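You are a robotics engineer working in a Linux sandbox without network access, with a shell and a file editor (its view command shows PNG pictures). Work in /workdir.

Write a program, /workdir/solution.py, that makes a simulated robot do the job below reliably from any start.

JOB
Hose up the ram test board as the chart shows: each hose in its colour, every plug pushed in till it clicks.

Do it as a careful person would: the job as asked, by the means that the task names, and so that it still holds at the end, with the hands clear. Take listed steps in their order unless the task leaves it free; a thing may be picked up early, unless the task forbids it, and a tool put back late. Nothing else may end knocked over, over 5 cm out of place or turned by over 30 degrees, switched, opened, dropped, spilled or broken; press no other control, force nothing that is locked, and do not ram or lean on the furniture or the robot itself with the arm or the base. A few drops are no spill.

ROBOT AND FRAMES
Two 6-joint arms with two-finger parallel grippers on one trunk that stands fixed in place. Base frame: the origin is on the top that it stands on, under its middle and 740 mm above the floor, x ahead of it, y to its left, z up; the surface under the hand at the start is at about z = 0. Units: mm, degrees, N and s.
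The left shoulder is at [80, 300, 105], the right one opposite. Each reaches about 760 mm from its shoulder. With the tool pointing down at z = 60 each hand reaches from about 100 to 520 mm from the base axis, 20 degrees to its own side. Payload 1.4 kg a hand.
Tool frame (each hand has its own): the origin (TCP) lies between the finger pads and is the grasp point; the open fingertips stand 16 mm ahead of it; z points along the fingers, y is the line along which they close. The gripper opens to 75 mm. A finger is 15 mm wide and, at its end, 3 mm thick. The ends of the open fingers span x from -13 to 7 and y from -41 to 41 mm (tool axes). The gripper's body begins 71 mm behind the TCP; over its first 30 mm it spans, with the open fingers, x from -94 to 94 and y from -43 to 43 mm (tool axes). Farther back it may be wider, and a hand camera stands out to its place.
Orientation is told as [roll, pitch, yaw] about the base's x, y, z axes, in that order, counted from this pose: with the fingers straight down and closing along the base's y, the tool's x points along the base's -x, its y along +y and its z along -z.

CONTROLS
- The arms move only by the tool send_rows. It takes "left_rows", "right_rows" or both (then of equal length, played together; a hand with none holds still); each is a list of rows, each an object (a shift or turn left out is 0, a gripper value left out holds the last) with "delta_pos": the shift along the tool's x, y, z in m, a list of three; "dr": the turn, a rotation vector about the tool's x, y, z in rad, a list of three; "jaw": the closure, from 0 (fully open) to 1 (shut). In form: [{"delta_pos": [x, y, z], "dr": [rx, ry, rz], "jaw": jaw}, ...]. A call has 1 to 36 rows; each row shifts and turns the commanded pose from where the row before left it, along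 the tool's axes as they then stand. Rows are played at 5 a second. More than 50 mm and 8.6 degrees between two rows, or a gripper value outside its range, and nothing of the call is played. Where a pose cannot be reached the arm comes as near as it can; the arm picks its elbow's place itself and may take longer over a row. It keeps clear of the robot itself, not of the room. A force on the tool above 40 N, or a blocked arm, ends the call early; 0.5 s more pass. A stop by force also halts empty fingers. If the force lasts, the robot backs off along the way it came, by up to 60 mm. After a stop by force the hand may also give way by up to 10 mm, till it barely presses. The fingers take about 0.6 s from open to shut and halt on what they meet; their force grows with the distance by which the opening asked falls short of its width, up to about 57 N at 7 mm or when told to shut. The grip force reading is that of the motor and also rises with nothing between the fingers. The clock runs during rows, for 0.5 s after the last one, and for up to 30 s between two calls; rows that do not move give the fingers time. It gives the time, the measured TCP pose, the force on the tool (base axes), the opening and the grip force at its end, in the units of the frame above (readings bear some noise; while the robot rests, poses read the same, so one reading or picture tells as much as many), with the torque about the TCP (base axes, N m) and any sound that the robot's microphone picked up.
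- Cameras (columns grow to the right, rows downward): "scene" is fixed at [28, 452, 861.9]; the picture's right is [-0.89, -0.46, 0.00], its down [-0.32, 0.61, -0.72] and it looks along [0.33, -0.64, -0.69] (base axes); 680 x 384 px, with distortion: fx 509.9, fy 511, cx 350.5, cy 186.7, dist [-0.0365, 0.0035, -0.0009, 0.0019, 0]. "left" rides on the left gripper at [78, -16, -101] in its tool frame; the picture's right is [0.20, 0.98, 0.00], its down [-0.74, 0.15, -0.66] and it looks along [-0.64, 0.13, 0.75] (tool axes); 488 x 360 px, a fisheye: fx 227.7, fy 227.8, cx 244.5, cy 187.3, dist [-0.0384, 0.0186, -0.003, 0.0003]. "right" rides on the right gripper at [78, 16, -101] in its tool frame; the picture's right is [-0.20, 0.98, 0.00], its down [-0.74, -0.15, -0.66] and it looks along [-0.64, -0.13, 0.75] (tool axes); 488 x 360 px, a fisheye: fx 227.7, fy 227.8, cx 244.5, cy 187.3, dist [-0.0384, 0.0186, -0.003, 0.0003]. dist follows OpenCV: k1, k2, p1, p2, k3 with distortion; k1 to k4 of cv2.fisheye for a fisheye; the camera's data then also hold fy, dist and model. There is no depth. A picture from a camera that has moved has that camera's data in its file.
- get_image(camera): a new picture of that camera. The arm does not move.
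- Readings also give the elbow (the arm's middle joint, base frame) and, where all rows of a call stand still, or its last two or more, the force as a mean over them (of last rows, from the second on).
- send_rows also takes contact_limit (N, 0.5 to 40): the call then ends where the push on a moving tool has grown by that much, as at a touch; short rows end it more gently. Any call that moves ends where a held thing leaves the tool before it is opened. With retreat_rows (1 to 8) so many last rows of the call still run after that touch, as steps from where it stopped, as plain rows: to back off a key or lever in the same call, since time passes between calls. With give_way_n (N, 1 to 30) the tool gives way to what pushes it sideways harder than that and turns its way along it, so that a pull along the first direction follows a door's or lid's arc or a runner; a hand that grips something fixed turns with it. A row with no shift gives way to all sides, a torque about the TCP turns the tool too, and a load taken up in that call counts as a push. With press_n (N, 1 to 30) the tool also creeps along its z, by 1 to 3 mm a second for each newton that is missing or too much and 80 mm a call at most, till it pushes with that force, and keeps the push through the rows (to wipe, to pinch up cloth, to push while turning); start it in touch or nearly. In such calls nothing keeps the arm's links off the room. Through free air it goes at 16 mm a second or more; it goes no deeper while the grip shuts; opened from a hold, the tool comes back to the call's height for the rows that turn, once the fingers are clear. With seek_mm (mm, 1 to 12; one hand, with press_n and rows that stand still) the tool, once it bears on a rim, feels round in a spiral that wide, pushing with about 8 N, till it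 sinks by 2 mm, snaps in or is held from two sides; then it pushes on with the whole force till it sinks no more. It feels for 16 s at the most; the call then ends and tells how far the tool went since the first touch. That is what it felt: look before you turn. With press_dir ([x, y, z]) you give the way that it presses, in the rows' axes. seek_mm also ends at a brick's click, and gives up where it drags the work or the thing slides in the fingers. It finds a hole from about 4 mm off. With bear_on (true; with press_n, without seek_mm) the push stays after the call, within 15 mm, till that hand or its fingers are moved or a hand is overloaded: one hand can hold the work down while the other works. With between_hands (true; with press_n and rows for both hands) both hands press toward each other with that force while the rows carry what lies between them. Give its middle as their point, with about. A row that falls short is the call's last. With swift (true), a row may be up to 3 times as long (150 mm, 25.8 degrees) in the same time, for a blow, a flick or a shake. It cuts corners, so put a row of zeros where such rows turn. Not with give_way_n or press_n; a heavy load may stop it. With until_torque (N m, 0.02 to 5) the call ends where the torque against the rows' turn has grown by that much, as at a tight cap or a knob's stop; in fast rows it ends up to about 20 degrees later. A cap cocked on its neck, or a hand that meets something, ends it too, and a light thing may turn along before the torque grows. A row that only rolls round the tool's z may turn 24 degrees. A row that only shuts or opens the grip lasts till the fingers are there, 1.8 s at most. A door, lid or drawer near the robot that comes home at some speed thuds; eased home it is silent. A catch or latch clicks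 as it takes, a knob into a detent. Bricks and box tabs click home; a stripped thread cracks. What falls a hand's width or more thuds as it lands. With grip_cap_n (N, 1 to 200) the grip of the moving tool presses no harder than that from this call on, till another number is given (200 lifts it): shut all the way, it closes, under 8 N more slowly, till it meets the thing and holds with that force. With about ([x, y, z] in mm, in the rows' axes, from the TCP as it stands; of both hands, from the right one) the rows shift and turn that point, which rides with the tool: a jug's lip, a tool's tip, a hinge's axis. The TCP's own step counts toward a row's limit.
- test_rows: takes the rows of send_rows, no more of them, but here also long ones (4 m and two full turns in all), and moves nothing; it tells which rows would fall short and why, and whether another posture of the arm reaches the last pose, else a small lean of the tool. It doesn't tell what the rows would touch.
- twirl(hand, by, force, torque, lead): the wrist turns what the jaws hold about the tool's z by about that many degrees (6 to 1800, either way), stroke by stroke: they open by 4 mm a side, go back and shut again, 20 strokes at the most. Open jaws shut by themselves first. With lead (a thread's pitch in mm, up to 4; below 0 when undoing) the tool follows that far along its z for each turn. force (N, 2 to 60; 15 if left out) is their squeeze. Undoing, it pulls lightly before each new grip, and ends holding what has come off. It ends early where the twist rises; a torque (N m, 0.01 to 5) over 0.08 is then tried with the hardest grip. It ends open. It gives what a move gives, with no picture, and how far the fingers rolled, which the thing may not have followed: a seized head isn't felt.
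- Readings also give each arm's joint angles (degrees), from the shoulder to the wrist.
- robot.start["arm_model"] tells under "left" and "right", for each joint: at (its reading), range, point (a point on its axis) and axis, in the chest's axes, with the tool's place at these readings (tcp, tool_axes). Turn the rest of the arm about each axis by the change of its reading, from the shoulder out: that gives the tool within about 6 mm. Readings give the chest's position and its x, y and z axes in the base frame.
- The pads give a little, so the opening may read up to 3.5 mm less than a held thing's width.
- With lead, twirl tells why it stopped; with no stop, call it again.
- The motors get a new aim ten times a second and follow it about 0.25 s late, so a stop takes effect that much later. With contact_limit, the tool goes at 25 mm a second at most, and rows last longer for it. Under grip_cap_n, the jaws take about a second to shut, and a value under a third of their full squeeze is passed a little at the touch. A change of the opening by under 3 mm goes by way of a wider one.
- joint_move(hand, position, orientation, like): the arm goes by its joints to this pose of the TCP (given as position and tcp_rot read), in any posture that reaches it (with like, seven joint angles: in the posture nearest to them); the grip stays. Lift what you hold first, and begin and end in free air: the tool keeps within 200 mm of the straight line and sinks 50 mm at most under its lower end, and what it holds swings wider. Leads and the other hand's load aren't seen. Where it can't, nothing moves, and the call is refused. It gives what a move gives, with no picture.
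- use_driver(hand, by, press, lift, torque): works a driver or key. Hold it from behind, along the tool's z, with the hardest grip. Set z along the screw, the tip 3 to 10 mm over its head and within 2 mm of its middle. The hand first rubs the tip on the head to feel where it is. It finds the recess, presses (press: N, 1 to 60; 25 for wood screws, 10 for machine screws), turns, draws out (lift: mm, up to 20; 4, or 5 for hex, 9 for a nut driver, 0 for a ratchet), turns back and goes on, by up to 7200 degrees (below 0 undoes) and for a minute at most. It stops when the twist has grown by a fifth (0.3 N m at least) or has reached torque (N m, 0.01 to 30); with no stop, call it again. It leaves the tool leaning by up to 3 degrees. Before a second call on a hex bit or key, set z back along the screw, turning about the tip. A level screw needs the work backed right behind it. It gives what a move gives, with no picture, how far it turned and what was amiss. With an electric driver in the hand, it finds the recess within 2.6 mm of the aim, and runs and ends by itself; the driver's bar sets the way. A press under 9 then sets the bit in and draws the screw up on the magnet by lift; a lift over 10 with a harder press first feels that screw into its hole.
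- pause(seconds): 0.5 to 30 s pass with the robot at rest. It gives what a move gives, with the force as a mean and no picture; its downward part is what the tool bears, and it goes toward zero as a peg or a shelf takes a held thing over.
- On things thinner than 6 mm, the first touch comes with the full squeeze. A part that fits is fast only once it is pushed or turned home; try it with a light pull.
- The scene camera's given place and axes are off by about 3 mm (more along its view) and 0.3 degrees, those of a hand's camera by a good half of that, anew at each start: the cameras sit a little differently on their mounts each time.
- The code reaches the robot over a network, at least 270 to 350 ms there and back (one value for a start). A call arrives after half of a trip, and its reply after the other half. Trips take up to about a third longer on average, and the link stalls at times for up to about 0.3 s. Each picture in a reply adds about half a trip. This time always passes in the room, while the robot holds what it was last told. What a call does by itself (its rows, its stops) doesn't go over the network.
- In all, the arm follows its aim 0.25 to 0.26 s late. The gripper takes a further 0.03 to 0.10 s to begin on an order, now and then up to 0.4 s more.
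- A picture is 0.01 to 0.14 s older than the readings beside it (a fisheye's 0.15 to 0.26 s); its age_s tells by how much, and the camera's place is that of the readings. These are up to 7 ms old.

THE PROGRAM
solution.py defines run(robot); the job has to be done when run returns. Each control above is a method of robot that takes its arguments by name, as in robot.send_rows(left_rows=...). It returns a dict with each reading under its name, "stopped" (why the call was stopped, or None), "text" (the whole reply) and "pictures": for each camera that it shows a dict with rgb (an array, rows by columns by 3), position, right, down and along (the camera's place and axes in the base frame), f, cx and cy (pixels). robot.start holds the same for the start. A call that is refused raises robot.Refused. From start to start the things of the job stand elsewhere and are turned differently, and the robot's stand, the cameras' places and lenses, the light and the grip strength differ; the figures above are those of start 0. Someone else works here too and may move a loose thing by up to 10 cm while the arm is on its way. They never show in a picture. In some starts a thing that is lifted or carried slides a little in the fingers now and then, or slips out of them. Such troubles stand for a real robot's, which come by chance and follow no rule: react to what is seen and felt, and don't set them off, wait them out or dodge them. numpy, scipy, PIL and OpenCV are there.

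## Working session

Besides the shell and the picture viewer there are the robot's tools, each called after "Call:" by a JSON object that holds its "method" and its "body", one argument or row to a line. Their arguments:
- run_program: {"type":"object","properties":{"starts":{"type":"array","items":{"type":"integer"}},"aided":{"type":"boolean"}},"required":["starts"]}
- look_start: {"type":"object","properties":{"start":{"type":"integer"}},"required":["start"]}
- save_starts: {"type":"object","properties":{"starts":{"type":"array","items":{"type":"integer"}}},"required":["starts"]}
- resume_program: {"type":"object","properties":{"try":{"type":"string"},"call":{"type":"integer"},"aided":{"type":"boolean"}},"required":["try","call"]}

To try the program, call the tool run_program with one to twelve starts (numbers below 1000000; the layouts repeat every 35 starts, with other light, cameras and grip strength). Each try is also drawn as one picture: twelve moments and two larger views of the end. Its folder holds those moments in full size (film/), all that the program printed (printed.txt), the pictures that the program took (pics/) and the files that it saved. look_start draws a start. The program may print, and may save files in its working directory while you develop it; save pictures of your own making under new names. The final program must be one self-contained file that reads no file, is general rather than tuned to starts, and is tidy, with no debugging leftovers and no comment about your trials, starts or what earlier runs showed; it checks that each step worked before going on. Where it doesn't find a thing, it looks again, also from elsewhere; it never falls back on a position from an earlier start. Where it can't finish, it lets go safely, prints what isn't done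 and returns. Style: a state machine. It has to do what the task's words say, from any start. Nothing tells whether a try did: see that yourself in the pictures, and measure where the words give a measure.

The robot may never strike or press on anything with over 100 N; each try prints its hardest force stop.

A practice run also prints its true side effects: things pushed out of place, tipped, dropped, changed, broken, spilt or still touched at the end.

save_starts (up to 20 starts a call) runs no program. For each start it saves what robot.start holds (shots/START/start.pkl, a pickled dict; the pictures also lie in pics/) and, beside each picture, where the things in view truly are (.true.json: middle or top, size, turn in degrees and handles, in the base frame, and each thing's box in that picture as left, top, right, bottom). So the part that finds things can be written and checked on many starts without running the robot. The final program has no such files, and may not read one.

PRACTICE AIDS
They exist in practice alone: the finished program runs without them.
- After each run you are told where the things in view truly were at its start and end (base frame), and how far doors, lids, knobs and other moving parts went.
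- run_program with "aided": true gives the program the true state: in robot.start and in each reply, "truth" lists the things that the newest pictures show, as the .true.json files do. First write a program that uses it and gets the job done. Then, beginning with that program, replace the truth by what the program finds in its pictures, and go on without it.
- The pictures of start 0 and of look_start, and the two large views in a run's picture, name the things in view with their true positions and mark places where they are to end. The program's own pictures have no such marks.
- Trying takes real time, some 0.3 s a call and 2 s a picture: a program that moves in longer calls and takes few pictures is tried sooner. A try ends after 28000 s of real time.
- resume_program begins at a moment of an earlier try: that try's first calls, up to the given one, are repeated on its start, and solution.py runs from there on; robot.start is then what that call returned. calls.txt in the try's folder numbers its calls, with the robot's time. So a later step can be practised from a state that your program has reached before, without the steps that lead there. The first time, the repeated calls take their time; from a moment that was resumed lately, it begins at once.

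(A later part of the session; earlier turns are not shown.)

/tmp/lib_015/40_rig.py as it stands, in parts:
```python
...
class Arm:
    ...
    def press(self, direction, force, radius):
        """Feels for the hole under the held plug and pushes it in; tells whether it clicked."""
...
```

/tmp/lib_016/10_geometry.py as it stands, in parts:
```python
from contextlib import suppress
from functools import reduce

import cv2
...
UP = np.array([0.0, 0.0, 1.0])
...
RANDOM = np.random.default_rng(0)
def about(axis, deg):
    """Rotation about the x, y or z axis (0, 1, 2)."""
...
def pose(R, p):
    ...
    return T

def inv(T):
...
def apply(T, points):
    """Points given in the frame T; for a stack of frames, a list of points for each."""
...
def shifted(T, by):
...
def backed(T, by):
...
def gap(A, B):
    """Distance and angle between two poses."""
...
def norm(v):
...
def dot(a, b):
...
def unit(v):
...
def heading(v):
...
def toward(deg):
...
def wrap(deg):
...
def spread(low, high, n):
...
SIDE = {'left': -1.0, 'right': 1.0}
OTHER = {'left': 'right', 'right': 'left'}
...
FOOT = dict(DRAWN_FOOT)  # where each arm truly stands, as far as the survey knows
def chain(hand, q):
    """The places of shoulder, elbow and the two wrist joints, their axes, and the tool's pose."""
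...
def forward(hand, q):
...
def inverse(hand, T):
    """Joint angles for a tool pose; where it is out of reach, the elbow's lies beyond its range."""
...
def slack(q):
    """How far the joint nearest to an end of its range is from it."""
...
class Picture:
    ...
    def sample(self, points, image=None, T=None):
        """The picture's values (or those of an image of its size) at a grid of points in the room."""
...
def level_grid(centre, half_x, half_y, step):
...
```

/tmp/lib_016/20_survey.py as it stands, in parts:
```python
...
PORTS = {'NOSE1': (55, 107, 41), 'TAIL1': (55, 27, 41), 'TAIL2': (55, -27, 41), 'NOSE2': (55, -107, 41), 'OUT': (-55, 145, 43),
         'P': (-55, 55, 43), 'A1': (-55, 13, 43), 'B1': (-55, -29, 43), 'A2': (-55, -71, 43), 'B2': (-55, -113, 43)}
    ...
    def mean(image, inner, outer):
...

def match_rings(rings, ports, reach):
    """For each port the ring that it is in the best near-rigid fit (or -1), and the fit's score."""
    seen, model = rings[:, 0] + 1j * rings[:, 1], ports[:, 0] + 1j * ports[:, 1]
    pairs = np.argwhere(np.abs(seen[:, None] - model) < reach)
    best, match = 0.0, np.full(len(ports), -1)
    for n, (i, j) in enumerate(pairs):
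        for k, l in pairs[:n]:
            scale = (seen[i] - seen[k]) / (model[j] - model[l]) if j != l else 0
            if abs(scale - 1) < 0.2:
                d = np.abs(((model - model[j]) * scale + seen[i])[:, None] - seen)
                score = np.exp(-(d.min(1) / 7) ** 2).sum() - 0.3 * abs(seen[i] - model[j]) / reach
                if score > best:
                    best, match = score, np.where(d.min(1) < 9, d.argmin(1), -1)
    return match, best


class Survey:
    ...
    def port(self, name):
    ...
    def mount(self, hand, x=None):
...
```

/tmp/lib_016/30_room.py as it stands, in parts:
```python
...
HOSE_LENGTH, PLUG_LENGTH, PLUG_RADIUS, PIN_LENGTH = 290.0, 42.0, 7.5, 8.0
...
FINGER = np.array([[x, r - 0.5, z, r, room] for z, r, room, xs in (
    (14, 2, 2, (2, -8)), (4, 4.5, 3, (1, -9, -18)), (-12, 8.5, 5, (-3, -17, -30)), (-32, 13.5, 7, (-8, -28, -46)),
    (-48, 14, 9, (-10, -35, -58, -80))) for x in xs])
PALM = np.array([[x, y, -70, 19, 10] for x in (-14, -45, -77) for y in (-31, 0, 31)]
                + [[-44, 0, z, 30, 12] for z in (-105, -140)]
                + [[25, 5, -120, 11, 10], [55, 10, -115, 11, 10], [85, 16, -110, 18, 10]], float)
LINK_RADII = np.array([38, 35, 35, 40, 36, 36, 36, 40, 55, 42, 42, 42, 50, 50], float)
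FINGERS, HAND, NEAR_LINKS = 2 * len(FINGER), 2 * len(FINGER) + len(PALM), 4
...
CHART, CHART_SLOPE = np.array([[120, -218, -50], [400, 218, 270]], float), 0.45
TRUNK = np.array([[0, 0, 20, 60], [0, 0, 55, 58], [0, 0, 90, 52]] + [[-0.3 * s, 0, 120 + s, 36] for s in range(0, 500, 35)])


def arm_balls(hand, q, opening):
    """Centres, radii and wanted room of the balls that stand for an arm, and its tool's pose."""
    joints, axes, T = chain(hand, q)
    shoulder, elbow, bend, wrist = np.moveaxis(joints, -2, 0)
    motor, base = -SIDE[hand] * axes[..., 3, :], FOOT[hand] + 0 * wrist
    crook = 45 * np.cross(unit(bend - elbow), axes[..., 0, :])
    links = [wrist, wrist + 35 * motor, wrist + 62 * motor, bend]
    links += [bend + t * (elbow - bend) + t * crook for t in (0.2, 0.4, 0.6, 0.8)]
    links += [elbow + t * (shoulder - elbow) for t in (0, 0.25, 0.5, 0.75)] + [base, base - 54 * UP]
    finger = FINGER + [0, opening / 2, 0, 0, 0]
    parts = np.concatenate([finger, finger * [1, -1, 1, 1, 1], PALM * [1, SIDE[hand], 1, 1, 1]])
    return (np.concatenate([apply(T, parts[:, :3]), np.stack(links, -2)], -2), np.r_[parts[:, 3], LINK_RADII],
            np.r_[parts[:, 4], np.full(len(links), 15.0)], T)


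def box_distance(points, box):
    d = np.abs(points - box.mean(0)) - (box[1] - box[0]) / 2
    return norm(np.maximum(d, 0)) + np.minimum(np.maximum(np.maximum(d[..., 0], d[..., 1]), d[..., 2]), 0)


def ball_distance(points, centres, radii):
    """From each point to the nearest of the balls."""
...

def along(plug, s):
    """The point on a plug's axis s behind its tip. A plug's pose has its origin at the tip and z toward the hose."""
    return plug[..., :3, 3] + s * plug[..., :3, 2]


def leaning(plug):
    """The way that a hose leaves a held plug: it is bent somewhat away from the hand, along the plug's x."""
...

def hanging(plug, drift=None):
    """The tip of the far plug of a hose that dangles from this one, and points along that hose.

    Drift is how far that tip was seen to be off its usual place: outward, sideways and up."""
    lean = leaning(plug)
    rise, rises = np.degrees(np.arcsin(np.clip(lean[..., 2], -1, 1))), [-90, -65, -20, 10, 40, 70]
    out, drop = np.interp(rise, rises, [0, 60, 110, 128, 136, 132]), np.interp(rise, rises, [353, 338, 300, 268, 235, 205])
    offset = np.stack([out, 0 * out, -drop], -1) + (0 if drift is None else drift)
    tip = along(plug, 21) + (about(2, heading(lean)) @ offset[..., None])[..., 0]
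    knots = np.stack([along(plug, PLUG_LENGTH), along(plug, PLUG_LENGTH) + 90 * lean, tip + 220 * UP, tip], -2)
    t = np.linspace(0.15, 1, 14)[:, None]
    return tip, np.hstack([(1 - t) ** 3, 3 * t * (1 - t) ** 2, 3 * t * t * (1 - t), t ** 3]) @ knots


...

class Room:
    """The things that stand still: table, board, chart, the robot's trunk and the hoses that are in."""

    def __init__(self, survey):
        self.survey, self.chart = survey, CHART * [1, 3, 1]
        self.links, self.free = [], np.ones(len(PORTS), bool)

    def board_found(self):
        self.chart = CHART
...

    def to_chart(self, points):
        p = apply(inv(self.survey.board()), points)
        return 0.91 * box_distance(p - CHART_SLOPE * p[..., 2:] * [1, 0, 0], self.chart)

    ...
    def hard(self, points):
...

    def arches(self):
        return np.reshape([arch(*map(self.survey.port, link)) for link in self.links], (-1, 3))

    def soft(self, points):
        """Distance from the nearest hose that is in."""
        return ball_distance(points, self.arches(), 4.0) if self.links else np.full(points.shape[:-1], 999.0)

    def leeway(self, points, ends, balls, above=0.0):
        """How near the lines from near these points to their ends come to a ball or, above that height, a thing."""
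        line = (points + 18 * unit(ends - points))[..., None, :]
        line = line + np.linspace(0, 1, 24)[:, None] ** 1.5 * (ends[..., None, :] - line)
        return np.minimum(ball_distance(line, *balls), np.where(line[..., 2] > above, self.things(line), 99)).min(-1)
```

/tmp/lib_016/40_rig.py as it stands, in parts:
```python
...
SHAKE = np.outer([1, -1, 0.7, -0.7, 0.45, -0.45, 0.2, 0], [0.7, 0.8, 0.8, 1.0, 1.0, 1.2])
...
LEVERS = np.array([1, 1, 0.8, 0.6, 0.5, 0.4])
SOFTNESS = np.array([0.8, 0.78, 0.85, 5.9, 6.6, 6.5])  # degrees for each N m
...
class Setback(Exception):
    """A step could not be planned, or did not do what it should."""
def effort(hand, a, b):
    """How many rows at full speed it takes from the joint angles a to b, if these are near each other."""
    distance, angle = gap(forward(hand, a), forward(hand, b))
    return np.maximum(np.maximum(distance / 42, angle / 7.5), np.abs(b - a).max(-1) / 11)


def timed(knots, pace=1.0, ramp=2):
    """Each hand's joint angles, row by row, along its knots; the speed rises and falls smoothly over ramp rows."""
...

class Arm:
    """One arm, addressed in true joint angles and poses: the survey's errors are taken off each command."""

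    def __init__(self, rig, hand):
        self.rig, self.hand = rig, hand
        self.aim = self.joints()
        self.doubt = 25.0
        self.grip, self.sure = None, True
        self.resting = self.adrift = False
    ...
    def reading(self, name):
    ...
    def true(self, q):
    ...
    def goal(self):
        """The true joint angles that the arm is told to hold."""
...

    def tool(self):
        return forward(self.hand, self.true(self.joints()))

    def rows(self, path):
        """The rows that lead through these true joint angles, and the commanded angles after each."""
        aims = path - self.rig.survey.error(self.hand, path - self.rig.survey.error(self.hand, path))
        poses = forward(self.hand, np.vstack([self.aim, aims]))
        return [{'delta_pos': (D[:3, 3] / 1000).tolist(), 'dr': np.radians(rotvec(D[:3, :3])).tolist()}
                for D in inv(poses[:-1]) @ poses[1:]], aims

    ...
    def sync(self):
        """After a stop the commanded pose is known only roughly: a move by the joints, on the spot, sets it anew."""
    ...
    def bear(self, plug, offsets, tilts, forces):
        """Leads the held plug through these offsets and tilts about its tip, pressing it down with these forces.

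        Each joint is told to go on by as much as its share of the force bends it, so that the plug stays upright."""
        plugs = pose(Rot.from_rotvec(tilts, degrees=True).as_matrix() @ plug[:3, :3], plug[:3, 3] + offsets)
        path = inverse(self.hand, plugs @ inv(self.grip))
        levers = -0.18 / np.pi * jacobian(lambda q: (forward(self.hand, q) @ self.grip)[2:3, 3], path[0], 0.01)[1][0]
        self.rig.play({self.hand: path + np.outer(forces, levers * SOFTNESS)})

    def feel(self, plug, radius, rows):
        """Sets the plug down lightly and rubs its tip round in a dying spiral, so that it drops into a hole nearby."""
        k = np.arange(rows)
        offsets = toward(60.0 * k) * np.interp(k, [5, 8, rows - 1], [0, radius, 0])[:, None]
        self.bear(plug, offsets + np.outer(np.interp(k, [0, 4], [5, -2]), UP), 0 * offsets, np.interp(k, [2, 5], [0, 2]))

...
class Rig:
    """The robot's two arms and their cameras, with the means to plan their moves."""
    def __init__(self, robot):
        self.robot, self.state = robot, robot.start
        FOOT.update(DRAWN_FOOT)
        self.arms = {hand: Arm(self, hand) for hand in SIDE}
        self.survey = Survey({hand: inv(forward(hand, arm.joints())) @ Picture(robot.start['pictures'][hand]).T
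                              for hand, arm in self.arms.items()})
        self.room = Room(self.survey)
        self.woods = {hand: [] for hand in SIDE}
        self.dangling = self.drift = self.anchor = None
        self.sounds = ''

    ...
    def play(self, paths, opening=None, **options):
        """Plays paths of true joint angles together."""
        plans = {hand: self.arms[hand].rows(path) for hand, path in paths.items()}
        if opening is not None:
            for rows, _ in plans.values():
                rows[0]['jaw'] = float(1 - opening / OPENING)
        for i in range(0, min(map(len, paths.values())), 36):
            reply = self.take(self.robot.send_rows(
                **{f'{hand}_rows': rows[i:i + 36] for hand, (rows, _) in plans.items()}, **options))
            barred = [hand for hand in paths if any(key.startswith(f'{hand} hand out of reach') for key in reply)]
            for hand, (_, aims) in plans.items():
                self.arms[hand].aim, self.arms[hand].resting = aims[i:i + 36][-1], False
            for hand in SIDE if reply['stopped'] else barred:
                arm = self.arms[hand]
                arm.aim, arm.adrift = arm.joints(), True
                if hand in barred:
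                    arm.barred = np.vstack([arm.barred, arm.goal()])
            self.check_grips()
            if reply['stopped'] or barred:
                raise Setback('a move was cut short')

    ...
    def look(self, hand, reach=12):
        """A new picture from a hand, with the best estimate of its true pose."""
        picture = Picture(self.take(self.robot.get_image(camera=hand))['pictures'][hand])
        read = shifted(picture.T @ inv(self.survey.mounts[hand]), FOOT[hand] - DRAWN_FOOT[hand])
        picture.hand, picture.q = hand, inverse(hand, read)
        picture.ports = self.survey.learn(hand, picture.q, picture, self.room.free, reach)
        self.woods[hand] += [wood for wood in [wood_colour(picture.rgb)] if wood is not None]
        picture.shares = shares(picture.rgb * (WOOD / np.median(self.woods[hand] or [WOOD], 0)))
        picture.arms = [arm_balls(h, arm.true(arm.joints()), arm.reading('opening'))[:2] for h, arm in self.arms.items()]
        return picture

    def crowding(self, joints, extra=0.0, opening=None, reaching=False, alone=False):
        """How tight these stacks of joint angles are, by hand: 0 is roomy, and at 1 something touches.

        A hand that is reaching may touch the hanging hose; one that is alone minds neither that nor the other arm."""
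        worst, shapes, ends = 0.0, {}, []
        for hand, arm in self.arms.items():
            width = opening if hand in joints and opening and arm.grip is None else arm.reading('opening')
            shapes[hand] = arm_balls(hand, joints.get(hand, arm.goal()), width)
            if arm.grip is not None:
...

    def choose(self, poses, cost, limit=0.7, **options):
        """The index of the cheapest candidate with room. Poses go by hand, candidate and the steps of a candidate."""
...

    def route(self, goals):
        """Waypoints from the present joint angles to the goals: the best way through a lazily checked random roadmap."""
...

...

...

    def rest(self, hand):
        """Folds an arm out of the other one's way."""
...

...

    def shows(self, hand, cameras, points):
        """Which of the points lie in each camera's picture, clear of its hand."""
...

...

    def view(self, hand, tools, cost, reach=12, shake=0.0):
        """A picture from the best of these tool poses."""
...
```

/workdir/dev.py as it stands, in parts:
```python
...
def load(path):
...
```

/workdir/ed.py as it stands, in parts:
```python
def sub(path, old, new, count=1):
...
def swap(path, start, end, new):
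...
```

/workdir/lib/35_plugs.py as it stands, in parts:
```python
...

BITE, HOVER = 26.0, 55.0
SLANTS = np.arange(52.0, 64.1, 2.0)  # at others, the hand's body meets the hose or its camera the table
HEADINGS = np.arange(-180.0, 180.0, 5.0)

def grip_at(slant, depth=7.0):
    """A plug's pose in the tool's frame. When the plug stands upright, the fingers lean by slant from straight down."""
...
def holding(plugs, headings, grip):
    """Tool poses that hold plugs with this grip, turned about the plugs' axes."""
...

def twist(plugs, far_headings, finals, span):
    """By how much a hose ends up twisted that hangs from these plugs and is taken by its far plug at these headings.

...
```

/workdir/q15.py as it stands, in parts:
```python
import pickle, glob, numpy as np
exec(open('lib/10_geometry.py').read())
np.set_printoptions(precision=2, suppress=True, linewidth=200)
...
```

```bash
cd /workdir; cp -r lib /tmp/lib_017; python3 - <<'E'
from ed import *
sub('lib/10_geometry.py','from contextlib import suppress\nfrom functools import reduce\n','from collections import namedtuple\nfrom contextlib import suppress\nfrom functools import cache, reduce\nfrom itertools import permutations, product\n')
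sub('lib/20_survey.py','def match_rings(','''def is_bare(picture, port):
    """Whether the port at this place shows brass all round a dark hole."""
    centres = level_grid(port, 3, 3, 0.75).reshape(-1, 1, 3)
    ring, hole = (picture.sample(centres + radius * toward(np.arange(0, 360, 30))) for radius in (5.8, 1.0))
    yellow = ((ring[..., 0] + ring[..., 1]) / 2 - ring[..., 2]) / (ring.mean(-1) + 25)
    return ((yellow.min(1) > 0.165) & (np.sort(ring[..., 1], 1)[:, 1] > 1.08 * (hole[..., 1].mean(1) + 10))).any()


def match_rings(''')

R='lib/30_room.py'
swap(R,'def arm_balls(','def box_distance(','''PLATES = np.array([[[30, 195, 0], [90, 405, 55]], [[30, -405, 0], [90, -195, 55]]], float)

Shape = namedtuple('Shape', 'centres radii room tool')


def hand_balls(hand, opening):
    finger = FINGER + [0, opening / 2, 0, 0, 0]
    return np.concatenate([finger, finger * [1, -1, 1, 1, 1], PALM * [1, SIDE[hand], 1, 1, 1]])


def arm_shape(hand, q, opening):
    """The balls that stand for an arm, and its tool's pose."""
    joints, axes, T = chain(hand, q)
    shoulder, elbow, bend, wrist = np.moveaxis(joints, -2, 0)
    motor, base = -SIDE[hand] * axes[..., 3, :], FOOT[hand] + 0 * wrist
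    crook = 45 * np.cross(unit(bend - elbow), axes[..., 0, :])
    links = [wrist, wrist + 35 * motor, wrist + 62 * motor, bend]
    links += [bend + t * (elbow - bend) + t * crook for t in (0.2, 0.4, 0.6, 0.8)]
    links += [elbow + t * (shoulder - elbow) for t in (0, 0.25, 0.5, 0.75)] + [base, base - 54 * UP]
    parts = hand_balls(hand, opening)
    return Shape(np.concatenate([apply(T, parts[:, :3]), np.stack(links, -2)], -2), np.r_[parts[:, 3], LINK_RADII],
                 np.r_[parts[:, 4], np.full(len(links), 15.0)], T)


''')
sub(R,'for s in range(0, 500, 35)])\n\n\nPLATES','for s in range(0, 500, 35)])\nPLATES')
sub(R,'def along(plug, s):','''def cramp(hand, q, shape, extra=0.0):
    """How near an arm is to itself, to the plates under the arms and to the ends of its ranges: at 1 it is stuck."""
    centres, radii, far = shape.centres[..., :HAND, :], shape.radii[:HAND], slice(HAND + NEAR_LINKS + 1, None)
    own = (ball_distance(centres, shape.centres[..., far, :], shape.radii[far]) - radii).min(-1)
    plates = (np.minimum(*(box_distance(centres, box) for box in PLATES)) - radii).min(-1)
    wrist_out = dot(shape.centres[..., HAND, :] - FOOT[hand], toward(SIDE[hand] * q[..., 0]))
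    return np.max([(55 + extra / 2 - own) / 23, (24 + extra / 2 - plates) / 15, (75 - wrist_out) / 45, (10 - slack(q)) / 8], 0)


def along(plug, s):''')
swap(R,'def hanging(','class Room','''def curve(*knots):
    t = np.linspace(0.15, 1, 14)[:, None]
    return np.hstack([(1 - t) ** 3, 3 * t * (1 - t) ** 2, 3 * t * t * (1 - t), t ** 3]) @ np.stack(np.broadcast_arrays(*knots), -2)


def hanging(plug, drift=None):
    """The tip of the far plug of a hose that dangles from this one, and points along that hose.

    Drift is how far that tip was seen to be off its usual place: outward, sideways and up."""
    lean = leaning(plug)
    rise, rises = np.degrees(np.arcsin(np.clip(lean[..., 2], -1, 1))), [-90, -65, -20, 10, 40, 70]
    out, drop = np.interp(rise, rises, [0, 60, 110, 128, 136, 132]), np.interp(rise, rises, [353, 338, 300, 268, 235, 205])
    offset = np.stack([out, 0 * out, -drop], -1) + (0 if drift is None else drift)
    tip = along(plug, 21) + (about(2, heading(lean)) @ offset[..., None])[..., 0]
    return tip, curve(along(plug, PLUG_LENGTH), along(plug, PLUG_LENGTH) + 90 * lean, tip + 220 * UP, tip)


def spanned(a, b):
    """Points along a hose between two plugs."""
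    stiff = PLUG_LENGTH + np.maximum(230 - 0.6 * norm(along(a, 77) - along(b, 77)), 90)[..., None]
    return curve(along(a, PLUG_LENGTH), along(a, stiff), along(b, stiff), along(b, PLUG_LENGTH))


def tension(a, b):
    """How taut a hose between two plugs is, or how far it is drawn back over a hand that holds one: 1 is too much."""
    way = unit(along(b, 77) - along(a, 77))
    backs = np.maximum([-dot(way, a[..., :3, 0]), dot(way, b[..., :3, 0])], 0)
    stiff = 35 + 75 * backs
    needed = stiff.sum(0) + norm(along(a, PLUG_LENGTH + stiff[0, ..., None]) - along(b, PLUG_LENGTH + stiff[1, ..., None]))
    return np.maximum((needed - HOSE_LENGTH + 40) / 65, 0.92 * backs.max(0))


def arch(a, b):
    """Balls along a hose that stands between the ports at a and b; they grow toward the top, since it may lean."""
    t = np.linspace(0, np.pi, 21)[:, None]
    height = 2 * HOSE_LENGTH / np.pi - norm(b - a) / 2 - 4
    return np.hstack([(a + b) / 2 + np.cos(t) * (a - b) / 2 + UP * (PLUG_LENGTH - PIN_LENGTH + height * np.sin(t)),
                      4 + 0.2 * height * np.sin(t)])


''')
swap(R,'        self.links, self.free =','    def to_chart','''        self.links, self.anchor = [], None  # the ports of the hoses that are in, and of one that is in with one plug

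    def board_found(self):
        self.chart = CHART

    @property
    def free(self):
        return np.array([port != self.anchor and not any(port in link for link in self.links) for port in PORTS])

    def seated(self, port):
        """The pose of a plug that is home in a port; as no hand holds it, it has no x and y."""
        return pose(np.diag(UP), self.survey.port(port) - PIN_LENGTH * UP)

''')
swap(R,'    def arches(self)','    def leeway','''    def soft(self, points):
        """Distance from the nearest hose that is in."""
        if not self.links:
            return np.full(points.shape[:-1], 999.0)
        balls = np.concatenate([arch(*map(self.survey.port, link)) for link in self.links])
        return ball_distance(points, balls[:, :3], balls[:, 3])

''')

P='lib/35_plugs.py'
swap(P,'BITE, HOVER','HEADINGS =','''BITE, HOVER = 29.0, 55.0
SLANTS = np.arange(55.0, 64.1, 3.0)  # at others, the hand's body meets the hose or its camera the table
SLANT_COSTS = np.abs(SLANTS - 61) / 4
''')
sub(P,'def twist(','''def bulge(hand, plug, hose):
    """For each heading and slant, a cost for how near a hand that takes this plug comes to the points of its hose."""
    points, balls = apply(inv(holding(plug, HEADINGS[:, None], grip_at(SLANTS))), hose[3:]), hand_balls(hand, 40.0)
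    return (np.maximum(11 - ball_distance(points, balls[:, :3], balls[:, 3]).min(-1), 0) / 5) ** 2


def twist(''')

G='lib/40_rig.py'
sub(G,'class Arm:','''def bending(hand, q, grip):
    """By how many degrees each joint has to be told to go on for the held plug to press down with one newton."""
    heights = (forward(hand, q[..., None, :] + 0.01 * np.eye(7, 6)) @ grip[..., None, :, :])[..., 2, 3]
    return 18 / np.pi * (heights[..., 6:] - heights[..., :6]) * SOFTNESS


def distance(a, b):
    """A measure of the way between two sets of joint angles."""
    return norm((a - b) * LEVERS)


class Arm:''')
sub(G,'''    distance, angle = gap(forward(hand, a), forward(hand, b))
    return np.maximum(np.maximum(distance / 42,''','''    length, angle = gap(forward(hand, a), forward(hand, b))
    return np.maximum(np.maximum(length / 42,''')
swap(G,'        """Leads the held plug through','    def feel','''        """Leads the held plug through these offsets and tilts about its tip, pressing it down with these forces."""
        plugs = pose(Rot.from_rotvec(tilts, degrees=True).as_matrix() @ plug[:3, :3], plug[:3, 3] + offsets)
        path = inverse(self.hand, plugs @ inv(self.grip))
        self.rig.play({self.hand: path + np.outer(forces, bending(self.hand, path[0], self.grip))})

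''')
sub(G,'''    def tool(self):
        return forward(self.hand, self.true(self.joints()))
''','''    def tool(self):
        return forward(self.hand, self.true(self.joints()))

    def plug(self):
        return self.tool() @ self.grip

    def shape(self):
        return arm_shape(self.hand, self.true(self.joints()), self.reading('opening'))
''')
sub(G,'self.dangling = self.drift = self.anchor = None','self.dangling = self.drift = None')
sub(G,'''        plans = {hand: self.arms[hand].rows(path)''','''        for hand in paths:
            self.arms[hand].sync()
        plans = {hand: self.arms[hand].rows(path)''')
sub(G,"picture.arms = [arm_balls(h, arm.true(arm.joints()), arm.reading('opening'))[:2] for h, arm in self.arms.items()]","picture.arms = [arm.shape()[:2] for arm in self.arms.values()]")
swap(G,'    def crowding(','    def choose(','''    def arm_crowding(self, hand, q, shape, other, extra):
        arm, centres, radii = self.arms[hand], shape.centres[..., :-2, :], shape.radii[:-2]
        room = shape.room[:-2] + extra + arm.doubt
        tight = [1 - (self.room.hard(centres) - radii) / room, 0.9 - distance(q[..., None, :], arm.barred) / 25]
        if other:
            tight.append(1 - (ball_distance(centres, other.centres, other.radii) - radii - 22) / (room + 10))
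        depth = np.maximum(30 + extra - self.room.soft(centres) + radii, 0)
        tight.append((0.84 + extra / 40) * (1 - np.exp(-depth / 35)))
        return reduce(np.maximum, [t.max(-1) for t in tight], cramp(hand, q, shape, extra))

    def hose_crowding(self, moving, shapes, reaching):
        holders = [hand for hand, arm in self.arms.items() if arm.grip is not None]
        ends = [shapes[hand].tool @ self.arms[hand].grip for hand in holders]
        carried, tight, hose, distances = any(hand in moving for hand in holders), 0.0, None, []
        if holders and self.room.anchor:
            ends.append(self.room.seated(self.room.anchor))
        if len(ends) == 2:
            tight, hose = carried * tension(*ends), spanned(*ends)
        elif holders:
            tight = carried * np.minimum((ends[0][..., 2, 0] + 0.2) / 0.45, 0.95)  # or the hose falls over the hand
            hose = hanging(ends[0], self.drift)[1] if self.dangling else None
        if self.dangling in moving:
            palm = shapes[self.dangling].centres[..., FINGERS:, :], shapes[self.dangling].radii[FINGERS:]
            distances += [self.room.hard(hose), self.room.soft(hose), ball_distance(hose, *palm) + 20]
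        if hose is not None and not reaching:
            distances += [ball_distance(hose, *shapes[hand][:2]) for hand in SIDE if hand not in holders]
        return reduce(np.maximum, [np.minimum(0.8 - d.min(-1) / 50, 0.98) for d in distances], tight)

    def crowding(self, joints, extra=0.0, opening=None, reaching=False, alone=False):
        """How tight these stacks of joint angles are, by hand: 0 is roomy, and at 1 something touches.

        A hand that is reaching may touch the hose in work; one that is alone minds neither that nor the other arm."""
        shapes = {hand: arm_shape(hand, joints.get(hand, arm.goal()),
                                  opening if opening and hand in joints and arm.grip is None else arm.reading('opening'))
                  for hand, arm in self.arms.items()}
        tight = [self.arm_crowding(hand, q, shapes[hand], None if alone else shapes[OTHER[hand]], extra)
                 for hand, q in joints.items()]
        return reduce(np.maximum, tight, 0.0 if alone else self.hose_crowding(joints, shapes, reaching))

''')
swap(G,'    def route(','    def rest(','''    def roadmap(self, hands, ends, boldness, count=300):
        """Joint angles for these hands: ways out of both ends, and random ones beside and above the line between them."""
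        def tools(nodes, change):
            return np.stack([inverse(hand, change(forward(hand, nodes[:, i]))) for i, hand in enumerate(hands)], 1)

        escapes = np.concatenate([tools(ends, lambda T: shifted(backed(T, back), rise * UP))
                                  for rise, back in ((50, 0), (110, 0), (170, 0), (0, 70), (70, 70), (150, 70))])
        line = ends[0] + spread(-0.1, 1.1, count)[:, None, None] * (ends[1] - ends[0])
        noise = RANDOM.normal([0, -8, -5, 0, 0, 0], [15, 15, 20, 25, 20, 20], line.shape) * spread(0.2, 1.3, count)[:, None, None]
        lifts = boldness * RANDOM.normal([0, 0, 60], [45, 45, 55], (count, 3))
        nodes = np.concatenate([line + boldness * noise, tools(line, lambda T: shifted(T, lifts)) + noise / 4])
        return escapes, RANDOM.permutation(nodes)

    def route(self, goals):
        """Waypoints from the present joint angles to the goals: the best way through a lazily checked random roadmap."""
        def tight(nodes, extra=15.0):
            return self.crowding({hand: nodes[:, i] for i, hand in enumerate(goals)}, extra)

        def line(a, b):
            return np.linspace(a, b, int(norm(distance(a, b)) / 2) + 3)

        way = ends = np.array([[self.arms[hand].goal() for hand in goals], list(goals.values())])
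        at_ends = tight(ends, 0).max()
        for boldness in (1.0, 1.8):
            escapes, nodes = self.roadmap(goals, ends, boldness)
            nodes = np.concatenate([ends, way[1:-1], escapes[tight(escapes, 0) < 1],
                                    nodes[np.argsort(np.maximum(tight(nodes), 0.4), kind='stable')[:38]]])
            way = nodes[cheapest_way(norm(distance(nodes[:, None], nodes)) + 25,
                                     lambda i, j: 500 * (tight(line(nodes[i], nodes[j])) ** 6).sum())]
            worst = max(tight(line(a, b), 0).max() for a, b in zip(way, way[1:]))
            if worst < max(0.6, at_ends + 0.1):
                break
        if worst > max(1, at_ends + 0.2):
            raise Setback('there is no free way for the arm')
        return [dict(zip(goals, node)) for node in way]

    def travel(self, goals, shake=0.0, opening=None):
        """Takes the arms to true joint angles, round whatever is in the way, and gently if they hold a hose."""
        way = self.route(goals)
        loaded = any(self.arms[hand].grip is not None for hand in goals)
        legs = [timed({hand: np.array([a[hand], b[hand]]) for hand in goals}, *((0.7, 9) if loaded else (1.0, 2)))
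                for a, b in zip(way, way[1:])]
        if shake:
            legs.append({hand: q + shake * SHAKE for hand, q in goals.items()})
        while legs:
            paths = legs.pop(0)
            while legs and sum(max(map(len, p.values())) for p in (paths, legs[0])) <= 36:
                paths = {hand: np.vstack([paths[hand], more]) for hand, more in legs.pop(0).items()}
            self.play(paths, opening)

''')
sub(G,'class Arm:','''def cheapest_way(costs, toll):
    """The nodes from the first to the second; each edge's toll is added to its cost only once a best way takes it."""
    paid = set()
    while True:
        before, way = dijkstra(costs, indices=1, return_predecessors=True)[1], [0]
        while way[-1] != 1:
            way.append(before[way[-1]])
        fresh = [edge for edge in zip(way, way[1:]) if edge not in paid]
        if not fresh:
            return way
        for i, j in fresh:
            costs[i, j] = costs[j, i] = costs[i, j] + toll(i, j)
            paid |= {(i, j), (j, i)}


class Arm:''')
swap(G,'    def shows(','    def view(','''    def shows(self, hand, cameras, points, fingers=False):
        """Which of the points lie in each camera's picture, clear of its hand or else at least of its palm."""
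        d = unit(apply(inv(cameras), points))
        x, _, z = np.moveaxis(d @ self.survey.mount(hand)[:3, :3].T, -1, 0)
        return (d[..., 2] > 0.56) & (d[..., 1] > -0.95 * d[..., 2]) & (-x < (1.4 if fingers else 0.6) * z)

    def detour(self, hand, tools):
        """A cost for the way from here to each of these poses."""
        return distance(inverse(hand, tools), self.arms[hand].goal()) / 100

''')
E
cat > lib/60_plan.py <<'E'


# ---------------------------------------------------------------- which hose next, and which hand to which port

# The chart: each hose's colour and its two ports.
HOSES = [('black', 'OUT', 'P'), ('orange', 'NOSE1', 'B1'), ('blue', 'TAIL1', 'A1'), ('blue', 'TAIL2', 'A2'),
         ('orange', 'NOSE2', 'B2')]
HIGH_OVER_PORT = 95.0
PUSHES = [(14, 2.0), (18, 4.5)]  # the force, and by how many degrees the plug is rocked meanwhile
UNFIT = 99.0

# A plug's way in: the hand, the port, and a cost for each heading of the hand and each slant of its grip.
Seat = namedtuple('Seat', 'hand port costs')


def seat_steps(room, port, grips):
    """For each heading and grip the tool's poses high over a port, half way down, with the plug home, and drawn back."""
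    home = pose(about(2, HEADINGS[:, None]), room.seated(port)[:3, 3]) @ inv(grips)
    return np.stack([shifted(home, HIGH_OVER_PORT * UP), shifted(home, 45 * UP), home, backed(home, HOVER)], 2)


def seat_costs(rig, hand, port, grips):
    """For each heading and grip, a cost for how tight it is to plug in; the arm must also have room to press."""
    q = inverse(hand, seat_steps(rig.room, port, grips))
    tight, within = np.ones(q.shape[:2]), np.nonzero(slack(q).min(-1) > 3)
    home = q[within][:, 2]
    pressing = home + PUSHES[-1][0] * bending(hand, home, grips[within[1]])
    tight[within] = np.maximum(rig.crowding({hand: q[within]}, opening=20.0, alone=True).max(-1),
                               cramp(hand, pressing, arm_shape(hand, pressing, 13.0)) - 0.2)
    return np.where(tight < 0.85, 10 * tight ** 2, UNFIT)


def leading_costs(room, port, anchor):
    """For each heading at a port, a cost for how badly the hose then leads from the hand to its other end."""
    plugs, far = pose(about(2, HEADINGS), room.survey.port(port) + 45 * UP), room.seated(anchor)
    astray = wrap(HEADINGS - heading(far[:3, 3] - plugs[0, :3, 3]))
    return ((astray / 130) ** 2 + 10 * tension(plugs, far) ** 2)[:, None]


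def make_plan(rig, hoses, colours):
    """The best order for the hoses that begins with one of these colours, and the two seats for its first hose."""
    room, links = rig.room, rig.room.links

    @cache
    def beside(hand, port, other):
        room.links = links + [other[1:]] if other else links
        costs = seat_costs(rig, hand, port, grip_at(SLANTS)) + SLANT_COSTS
        room.links = links
        return costs

    @cache
    def best_seats(hose, earlier):
        def costs(hand, port):
            return np.max([beside(hand, port, other) for other in earlier or [None]], 0)

        options = [(Seat(first, a, costs(first, a)), Seat(second, b, costs(second, b) + leading_costs(room, b, a)))
                   for (a, b), first, second in product(permutations(hose[1:]), SIDE, SIDE)]
        same_hand = 8 + 1.5 * len(links + list(earlier))  # the second plug then has to be put down and taken anew
        over_arch = 2.0 * ('NOSE1' in hose and any('TAIL1' in other for other in (*links, *earlier)))
        totals = [a.costs.min() + b.costs.min() + same_hand * (a.hand == b.hand) + over_arch for a, b in options]
        return min(totals), options[np.argmin(totals)]

    order = min((order for order in permutations(hoses) if order[0][0] in colours),
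                key=lambda order: sum(0.99 ** i * best_seats(hose, frozenset(order[:i]))[0] for i, hose in enumerate(order)))
    return list(order), best_seats(order[0], frozenset())[1]
E
cat > q43.py <<'E'
from dev import *
import time
class Rb:
    class Refused(Exception): pass
    start=pickle.load(open('/workdir/shots/0/start.pkl','rb'))
for B in [(385,30),(235,-120),(235,-170),(235,-20),(285,-170),(385,-270),(385,-220),(335,-220),(385,-70),(385,-120),(335,-120),(335,-170)]:
    rig=Rig(Rb); rig.survey.x[:2]=B; rig.room.board_found()
    for a in rig.arms.values(): a.doubt=0
    hoses=list(HOSES); t=time.time(); print(B)
    while hoses:
        hoses,seats=make_plan(rig,hoses,{h[0] for h in hoses}); s=''
        for k,seat in enumerate(seats):
            i,j=np.unravel_index(seat.costs.argmin(),seat.costs.shape); st=seat_steps(rig.room,seat.port,grip_at(SLANTS))[i,j]; sh=arm_shape(seat.hand,inverse(seat.hand,st),20.)
            soft=(rig.room.soft(sh.centres[:,:-2])-sh.radii[:-2]); 
            s+=f'{seat.hand:5} {seat.port:5} hd {HEADINGS[i]:4.0f} sl {SLANTS[j]:.0f} c {seat.costs.min():4.1f} phi {wrap(HEADINGS[i]-heading(rig.survey.port(seats[1-k].port)-rig.survey.port(seat.port))):4.0f} soft {soft.min():4.0f}@{soft.min(0).argmin():2d} | '
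        print('   ',s); rig.room.links=rig.room.links+[hoses.pop(0)[1:]]
    print('   ',round(time.time()-t,1))
E
python3 q43.py
```

```text
(385, 30)
    left  TAIL1 hd  -75 sl 61 c  0.1 phi   98 soft  944@52 | right A1    hd    5 sl 61 c  0.0 phi   -2 soft  944@52 | 
    left  P     hd  -65 sl 61 c  1.0 phi -155 soft   14@16 | right OUT   hd    0 sl 61 c  0.5 phi   90 soft   70@36 | 
    left  NOSE1 hd  -90 sl 61 c  0.0 phi   39 soft   34@38 | right B1    hd   70 sl 61 c  0.7 phi   19 soft   17@ 1 | 
    right TAIL2 hd   75 sl 61 c  0.9 phi -127 soft   14@14 | left  A2    hd   20 sl 61 c  0.9 phi   -2 soft   14@ 7 | 
    right NOSE2 hd   85 sl 61 c  0.0 phi  -98 soft   32@14 | left  B2    hd   15 sl 61 c  1.6 phi   12 soft    7@14 | 
    14.7
(235, -120)
    right P     hd  120 sl 55 c  2.0 phi   30 soft  944@52 | left  OUT   hd -105 sl 61 c  0.0 phi  -15 soft  944@52 | 
    right A1    hd  115 sl 55 c  2.5 phi  108 soft   14@29 | left  TAIL1 hd -115 sl 58 c  1.2 phi   58 soft   47@38 | 
    right NOSE2 hd   65 sl 61 c  0.0 phi -118 soft   88@14 | left  B2    hd  -50 sl 61 c  0.4 phi  -53 soft   23@33 | 
    right TAIL2 hd   75 sl 61 c  5.4 phi -127 soft  -43@39 | left  A2    hd  -30 sl 61 c  1.7 phi  -52 soft    8@19 | 
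    right B1    hd    5 sl 55 c  5.4 phi  -46 soft  -14@29 | left  NOSE1 hd -110 sl 61 c  0.0 phi   19 soft   49@29 | 
    10.1
(235, -170)
    right TAIL2 hd   70 sl 61 c  0.0 phi -132 soft  944@52 | left  A2    hd  -55 sl 61 c  0.4 phi  -77 soft  944@52 | 
    right NOSE1 hd   10 sl 55 c  1.6 phi  139 soft   63@36 | left  B1    hd  -35 sl 61 c  2.4 phi  -86 soft    5@16 | 
    right TAIL1 hd  -25 sl 61 c  5.2 phi  148 soft  -29@34 | left  A1    hd  -20 sl 58 c  3.2 phi  -27 soft   -1@16 | 
    right P     hd   10 sl 58 c  4.3 phi  -80 soft  -11@29 | left  OUT   hd -100 sl 61 c  0.0 phi  -10 soft   63@14 | 
    right NOSE2 hd   55 sl 61 c  0.5 phi -128 soft   19@14 | left  B2    hd  -75 sl 58 c  6.4 phi  -78 soft  -33@33 | 
    9.9
(235, -20)
    right NOSE2 hd   80 sl 61 c  0.0 phi -103 soft  944@52 | left  B2    hd  -65 sl 61 c  0.3 phi  -68 soft  944@52 | 
    left  TAIL2 hd  -75 sl 61 c  0.1 phi   83 soft   46@19 | right A2    hd   15 sl 61 c  3.3 phi   -7 soft  -10@29 | 
    right P     hd   45 sl 61 c  0.1 phi  -45 soft   26@30 | left  OUT   hd -105 sl 55 c  1.5 phi  -15 soft  149@14 | 
    left  TAIL1 hd  -75 sl 61 c  1.0 phi   98 soft   13@38 | right A1    hd   35 sl 58 c  3.4 phi   28 soft    2@36 | 
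    right B1    hd   25 sl 58 c  4.6 phi  -26 soft  -17@29 | left  NOSE1 hd -105 sl 61 c  0.0 phi   24 soft   45@38 | 
    11.4
(285, -170)
    right NOSE2 hd   50 sl 61 c  0.0 phi -133 soft  944@52 | left  B2    hd  -55 sl 61 c  0.2 phi  -58 soft  944@52 | 
    right TAIL2 hd  -50 sl 55 c  3.5 phi  108 soft   29@29 | left  A2    hd  -65 sl 61 c  1.4 phi  -87 soft   14@16 | 
    left  TAIL1 hd  -75 sl 61 c  0.1 phi   98 soft   28@16 | right A1    hd  -10 sl 58 c  0.8 phi  -17 soft   27@29 | 
    right NOSE1 hd  -30 sl 61 c  0.1 phi   99 soft   28@36 | left  B1    hd  -25 sl 61 c  3.8 phi  -76 soft  -11@14 | 
    left  P     hd  -65 sl 61 c  1.0 phi -155 soft   14@16 | right OUT   hd   20 sl 61 c  1.5 phi  110 soft   56@36 | 
    9.4
(385, -270)
    right NOSE2 hd   30 sl 61 c  0.0 phi -153 soft  944@52 | right B2    hd   30 sl 61 c  0.0 phi   27 soft  944@52 | 
    right TAIL2 hd  -60 sl 58 c  0.8 phi   98 soft   36@29 | left  A2    hd  -65 sl 64 c  2.1 phi  -87 soft   14@16 | 
    left  TAIL1 hd  -75 sl 61 c  0.1 phi   98 soft   28@16 | right A1    hd  -30 sl 61 c  0.1 phi  -37 soft   38@19 | 
    left  P     hd  -65 sl 61 c  1.0 phi -155 soft   14@16 | right OUT   hd  -30 sl 61 c  0.2 phi   60 soft   85@29 | 
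    right B1    hd  -30 sl 61 c  4.3 phi  -81 soft  -13@14 | left  NOSE1 hd -100 sl 61 c  0.1 phi   29 soft   42@38 | 
    8.5
(385, -220)
    right NOSE2 hd   30 sl 61 c  0.0 phi -153 soft  944@52 | left  B2    hd  -55 sl 64 c  0.9 phi  -58 soft  944@52 | 
    left  TAIL2 hd  -75 sl 61 c  0.1 phi   83 soft   46@19 | right A2    hd  -55 sl 61 c  1.5 phi  -77 soft   12@16 | 
    left  TAIL1 hd  -75 sl 61 c  0.1 phi   98 soft   28@16 | right A1    hd  -20 sl 61 c  0.0 phi  -27 soft   34@29 | 
    left  P     hd  -65 sl 61 c  1.0 phi -155 soft   14@16 | right OUT   hd  -25 sl 61 c  0.2 phi   65 soft   83@29 | 
    right B1    hd  -25 sl 61 c  3.4 phi  -76 soft  -11@14 | left  NOSE1 hd -105 sl 61 c  0.0 phi   24 soft   45@38 | 
    10.1
(335, -220)
    right NOSE2 hd   30 sl 61 c  0.0 phi -153 soft  944@52 | left  B2    hd  -50 sl 61 c  0.2 phi  -53 soft  944@52 | 
    right TAIL2 hd  -55 sl 58 c  0.8 phi  103 soft   34@29 | left  A2    hd  -65 sl 61 c  1.4 phi  -87 soft   14@16 | 
    left  TAIL1 hd  -75 sl 61 c  0.1 phi   98 soft   28@16 | right A1    hd  -25 sl 61 c  0.1 phi  -32 soft   36@29 | 
    right NOSE1 hd  -40 sl 61 c  0.0 phi   89 soft   34@29 | left  B1    hd  -30 sl 61 c  4.4 phi  -81 soft  -13@14 | 
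    left  P     hd  -65 sl 61 c  1.0 phi -155 soft   14@16 | right OUT   hd  -15 sl 61 c  0.3 phi   75 soft   75@19 | 
    9.8
(385, -70)
    right NOSE2 hd   30 sl 61 c  0.0 phi -153 soft  944@52 | left  B2    hd    0 sl 61 c  0.0 phi   -3 soft  944@52 | 
    left  TAIL2 hd  -75 sl 61 c  0.1 phi   83 soft   46@19 | right A2    hd  -35 sl 61 c  1.6 phi  -57 soft    9@16 | 
    left  TAIL1 hd  -75 sl 61 c  0.1 phi   98 soft   28@16 | right A1    hd  -10 sl 61 c  0.0 phi  -17 soft   30@29 | 
    left  P     hd  -65 sl 61 c  1.0 phi -155 soft   14@16 | right OUT   hd  -15 sl 61 c  0.3 phi   75 soft   79@29 | 
    right B1    hd   -5 sl 61 c  2.8 phi  -56 soft   -4@14 | left  NOSE1 hd -105 sl 61 c  0.1 phi   24 soft   45@38 | 
    11.0
(385, -120)
    right NOSE2 hd   30 sl 61 c  0.0 phi -153 soft  944@52 | left  B2    hd  -15 sl 61 c  0.0 phi  -18 soft  944@52 | 
    left  TAIL2 hd  -75 sl 61 c  0.1 phi   83 soft   46@19 | right A2    hd  -40 sl 61 c  1.6 phi  -62 soft   10@16 | 
    left  TAIL1 hd  -75 sl 61 c  0.1 phi   98 soft   28@16 | right A1    hd  -10 sl 61 c  0.0 phi  -17 soft   30@29 | 
    left  P     hd  -65 sl 61 c  1.0 phi -155 soft   14@16 | right OUT   hd  -20 sl 61 c  0.3 phi   70 soft   81@29 | 
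    right B1    hd   -5 sl 61 c  2.8 phi  -56 soft   -4@14 | left  NOSE1 hd -105 sl 61 c  0.0 phi   24 soft   45@38 | 
    10.3
(335, -120)
    right NOSE2 hd   40 sl 61 c  0.0 phi -143 soft  944@52 | left  B2    hd  -30 sl 61 c  0.1 phi  -33 soft  944@52 | 
    left  TAIL2 hd  -75 sl 61 c  0.1 phi   83 soft   46@19 | right A2    hd  -25 sl 61 c  1.8 phi  -47 soft    7@19 | 
    left  TAIL1 hd  -75 sl 61 c  0.1 phi   98 soft   28@16 | right A1    hd  -10 sl 61 c  0.0 phi  -17 soft   30@29 | 
    left  P     hd  -65 sl 61 c  1.0 phi -155 soft   14@16 | right OUT   hd  -15 sl 61 c  0.3 phi   75 soft   79@29 | 
    right B1    hd  -10 sl 61 c  3.0 phi  -61 soft   -6@14 | left  NOSE1 hd -105 sl 61 c  0.0 phi   24 soft   45@38 | 
    11.2
(335, -170)
    right NOSE2 hd   35 sl 61 c  0.0 phi -148 soft  944@52 | left  B2    hd  -40 sl 61 c  0.1 phi  -43 soft  944@52 | 
    left  TAIL2 hd  -75 sl 61 c  0.1 phi   83 soft   46@19 | right A2    hd  -30 sl 61 c  2.1 phi  -52 soft    8@19 | 
    left  TAIL1 hd  -75 sl 61 c  0.1 phi   98 soft   28@16 | right A1    hd  -15 sl 61 c  0.0 phi  -22 soft   32@29 | 
    left  P     hd  -65 sl 61 c  1.0 phi -155 soft   14@16 | right OUT   hd  -15 sl 61 c  0.3 phi   75 soft   79@29 | 
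    right B1    hd  -20 sl 61 c  3.3 phi  -71 soft  -10@14 | left  NOSE1 hd -110 sl 61 c  0.0 phi   19 soft   49@29 | 
    12.1
```

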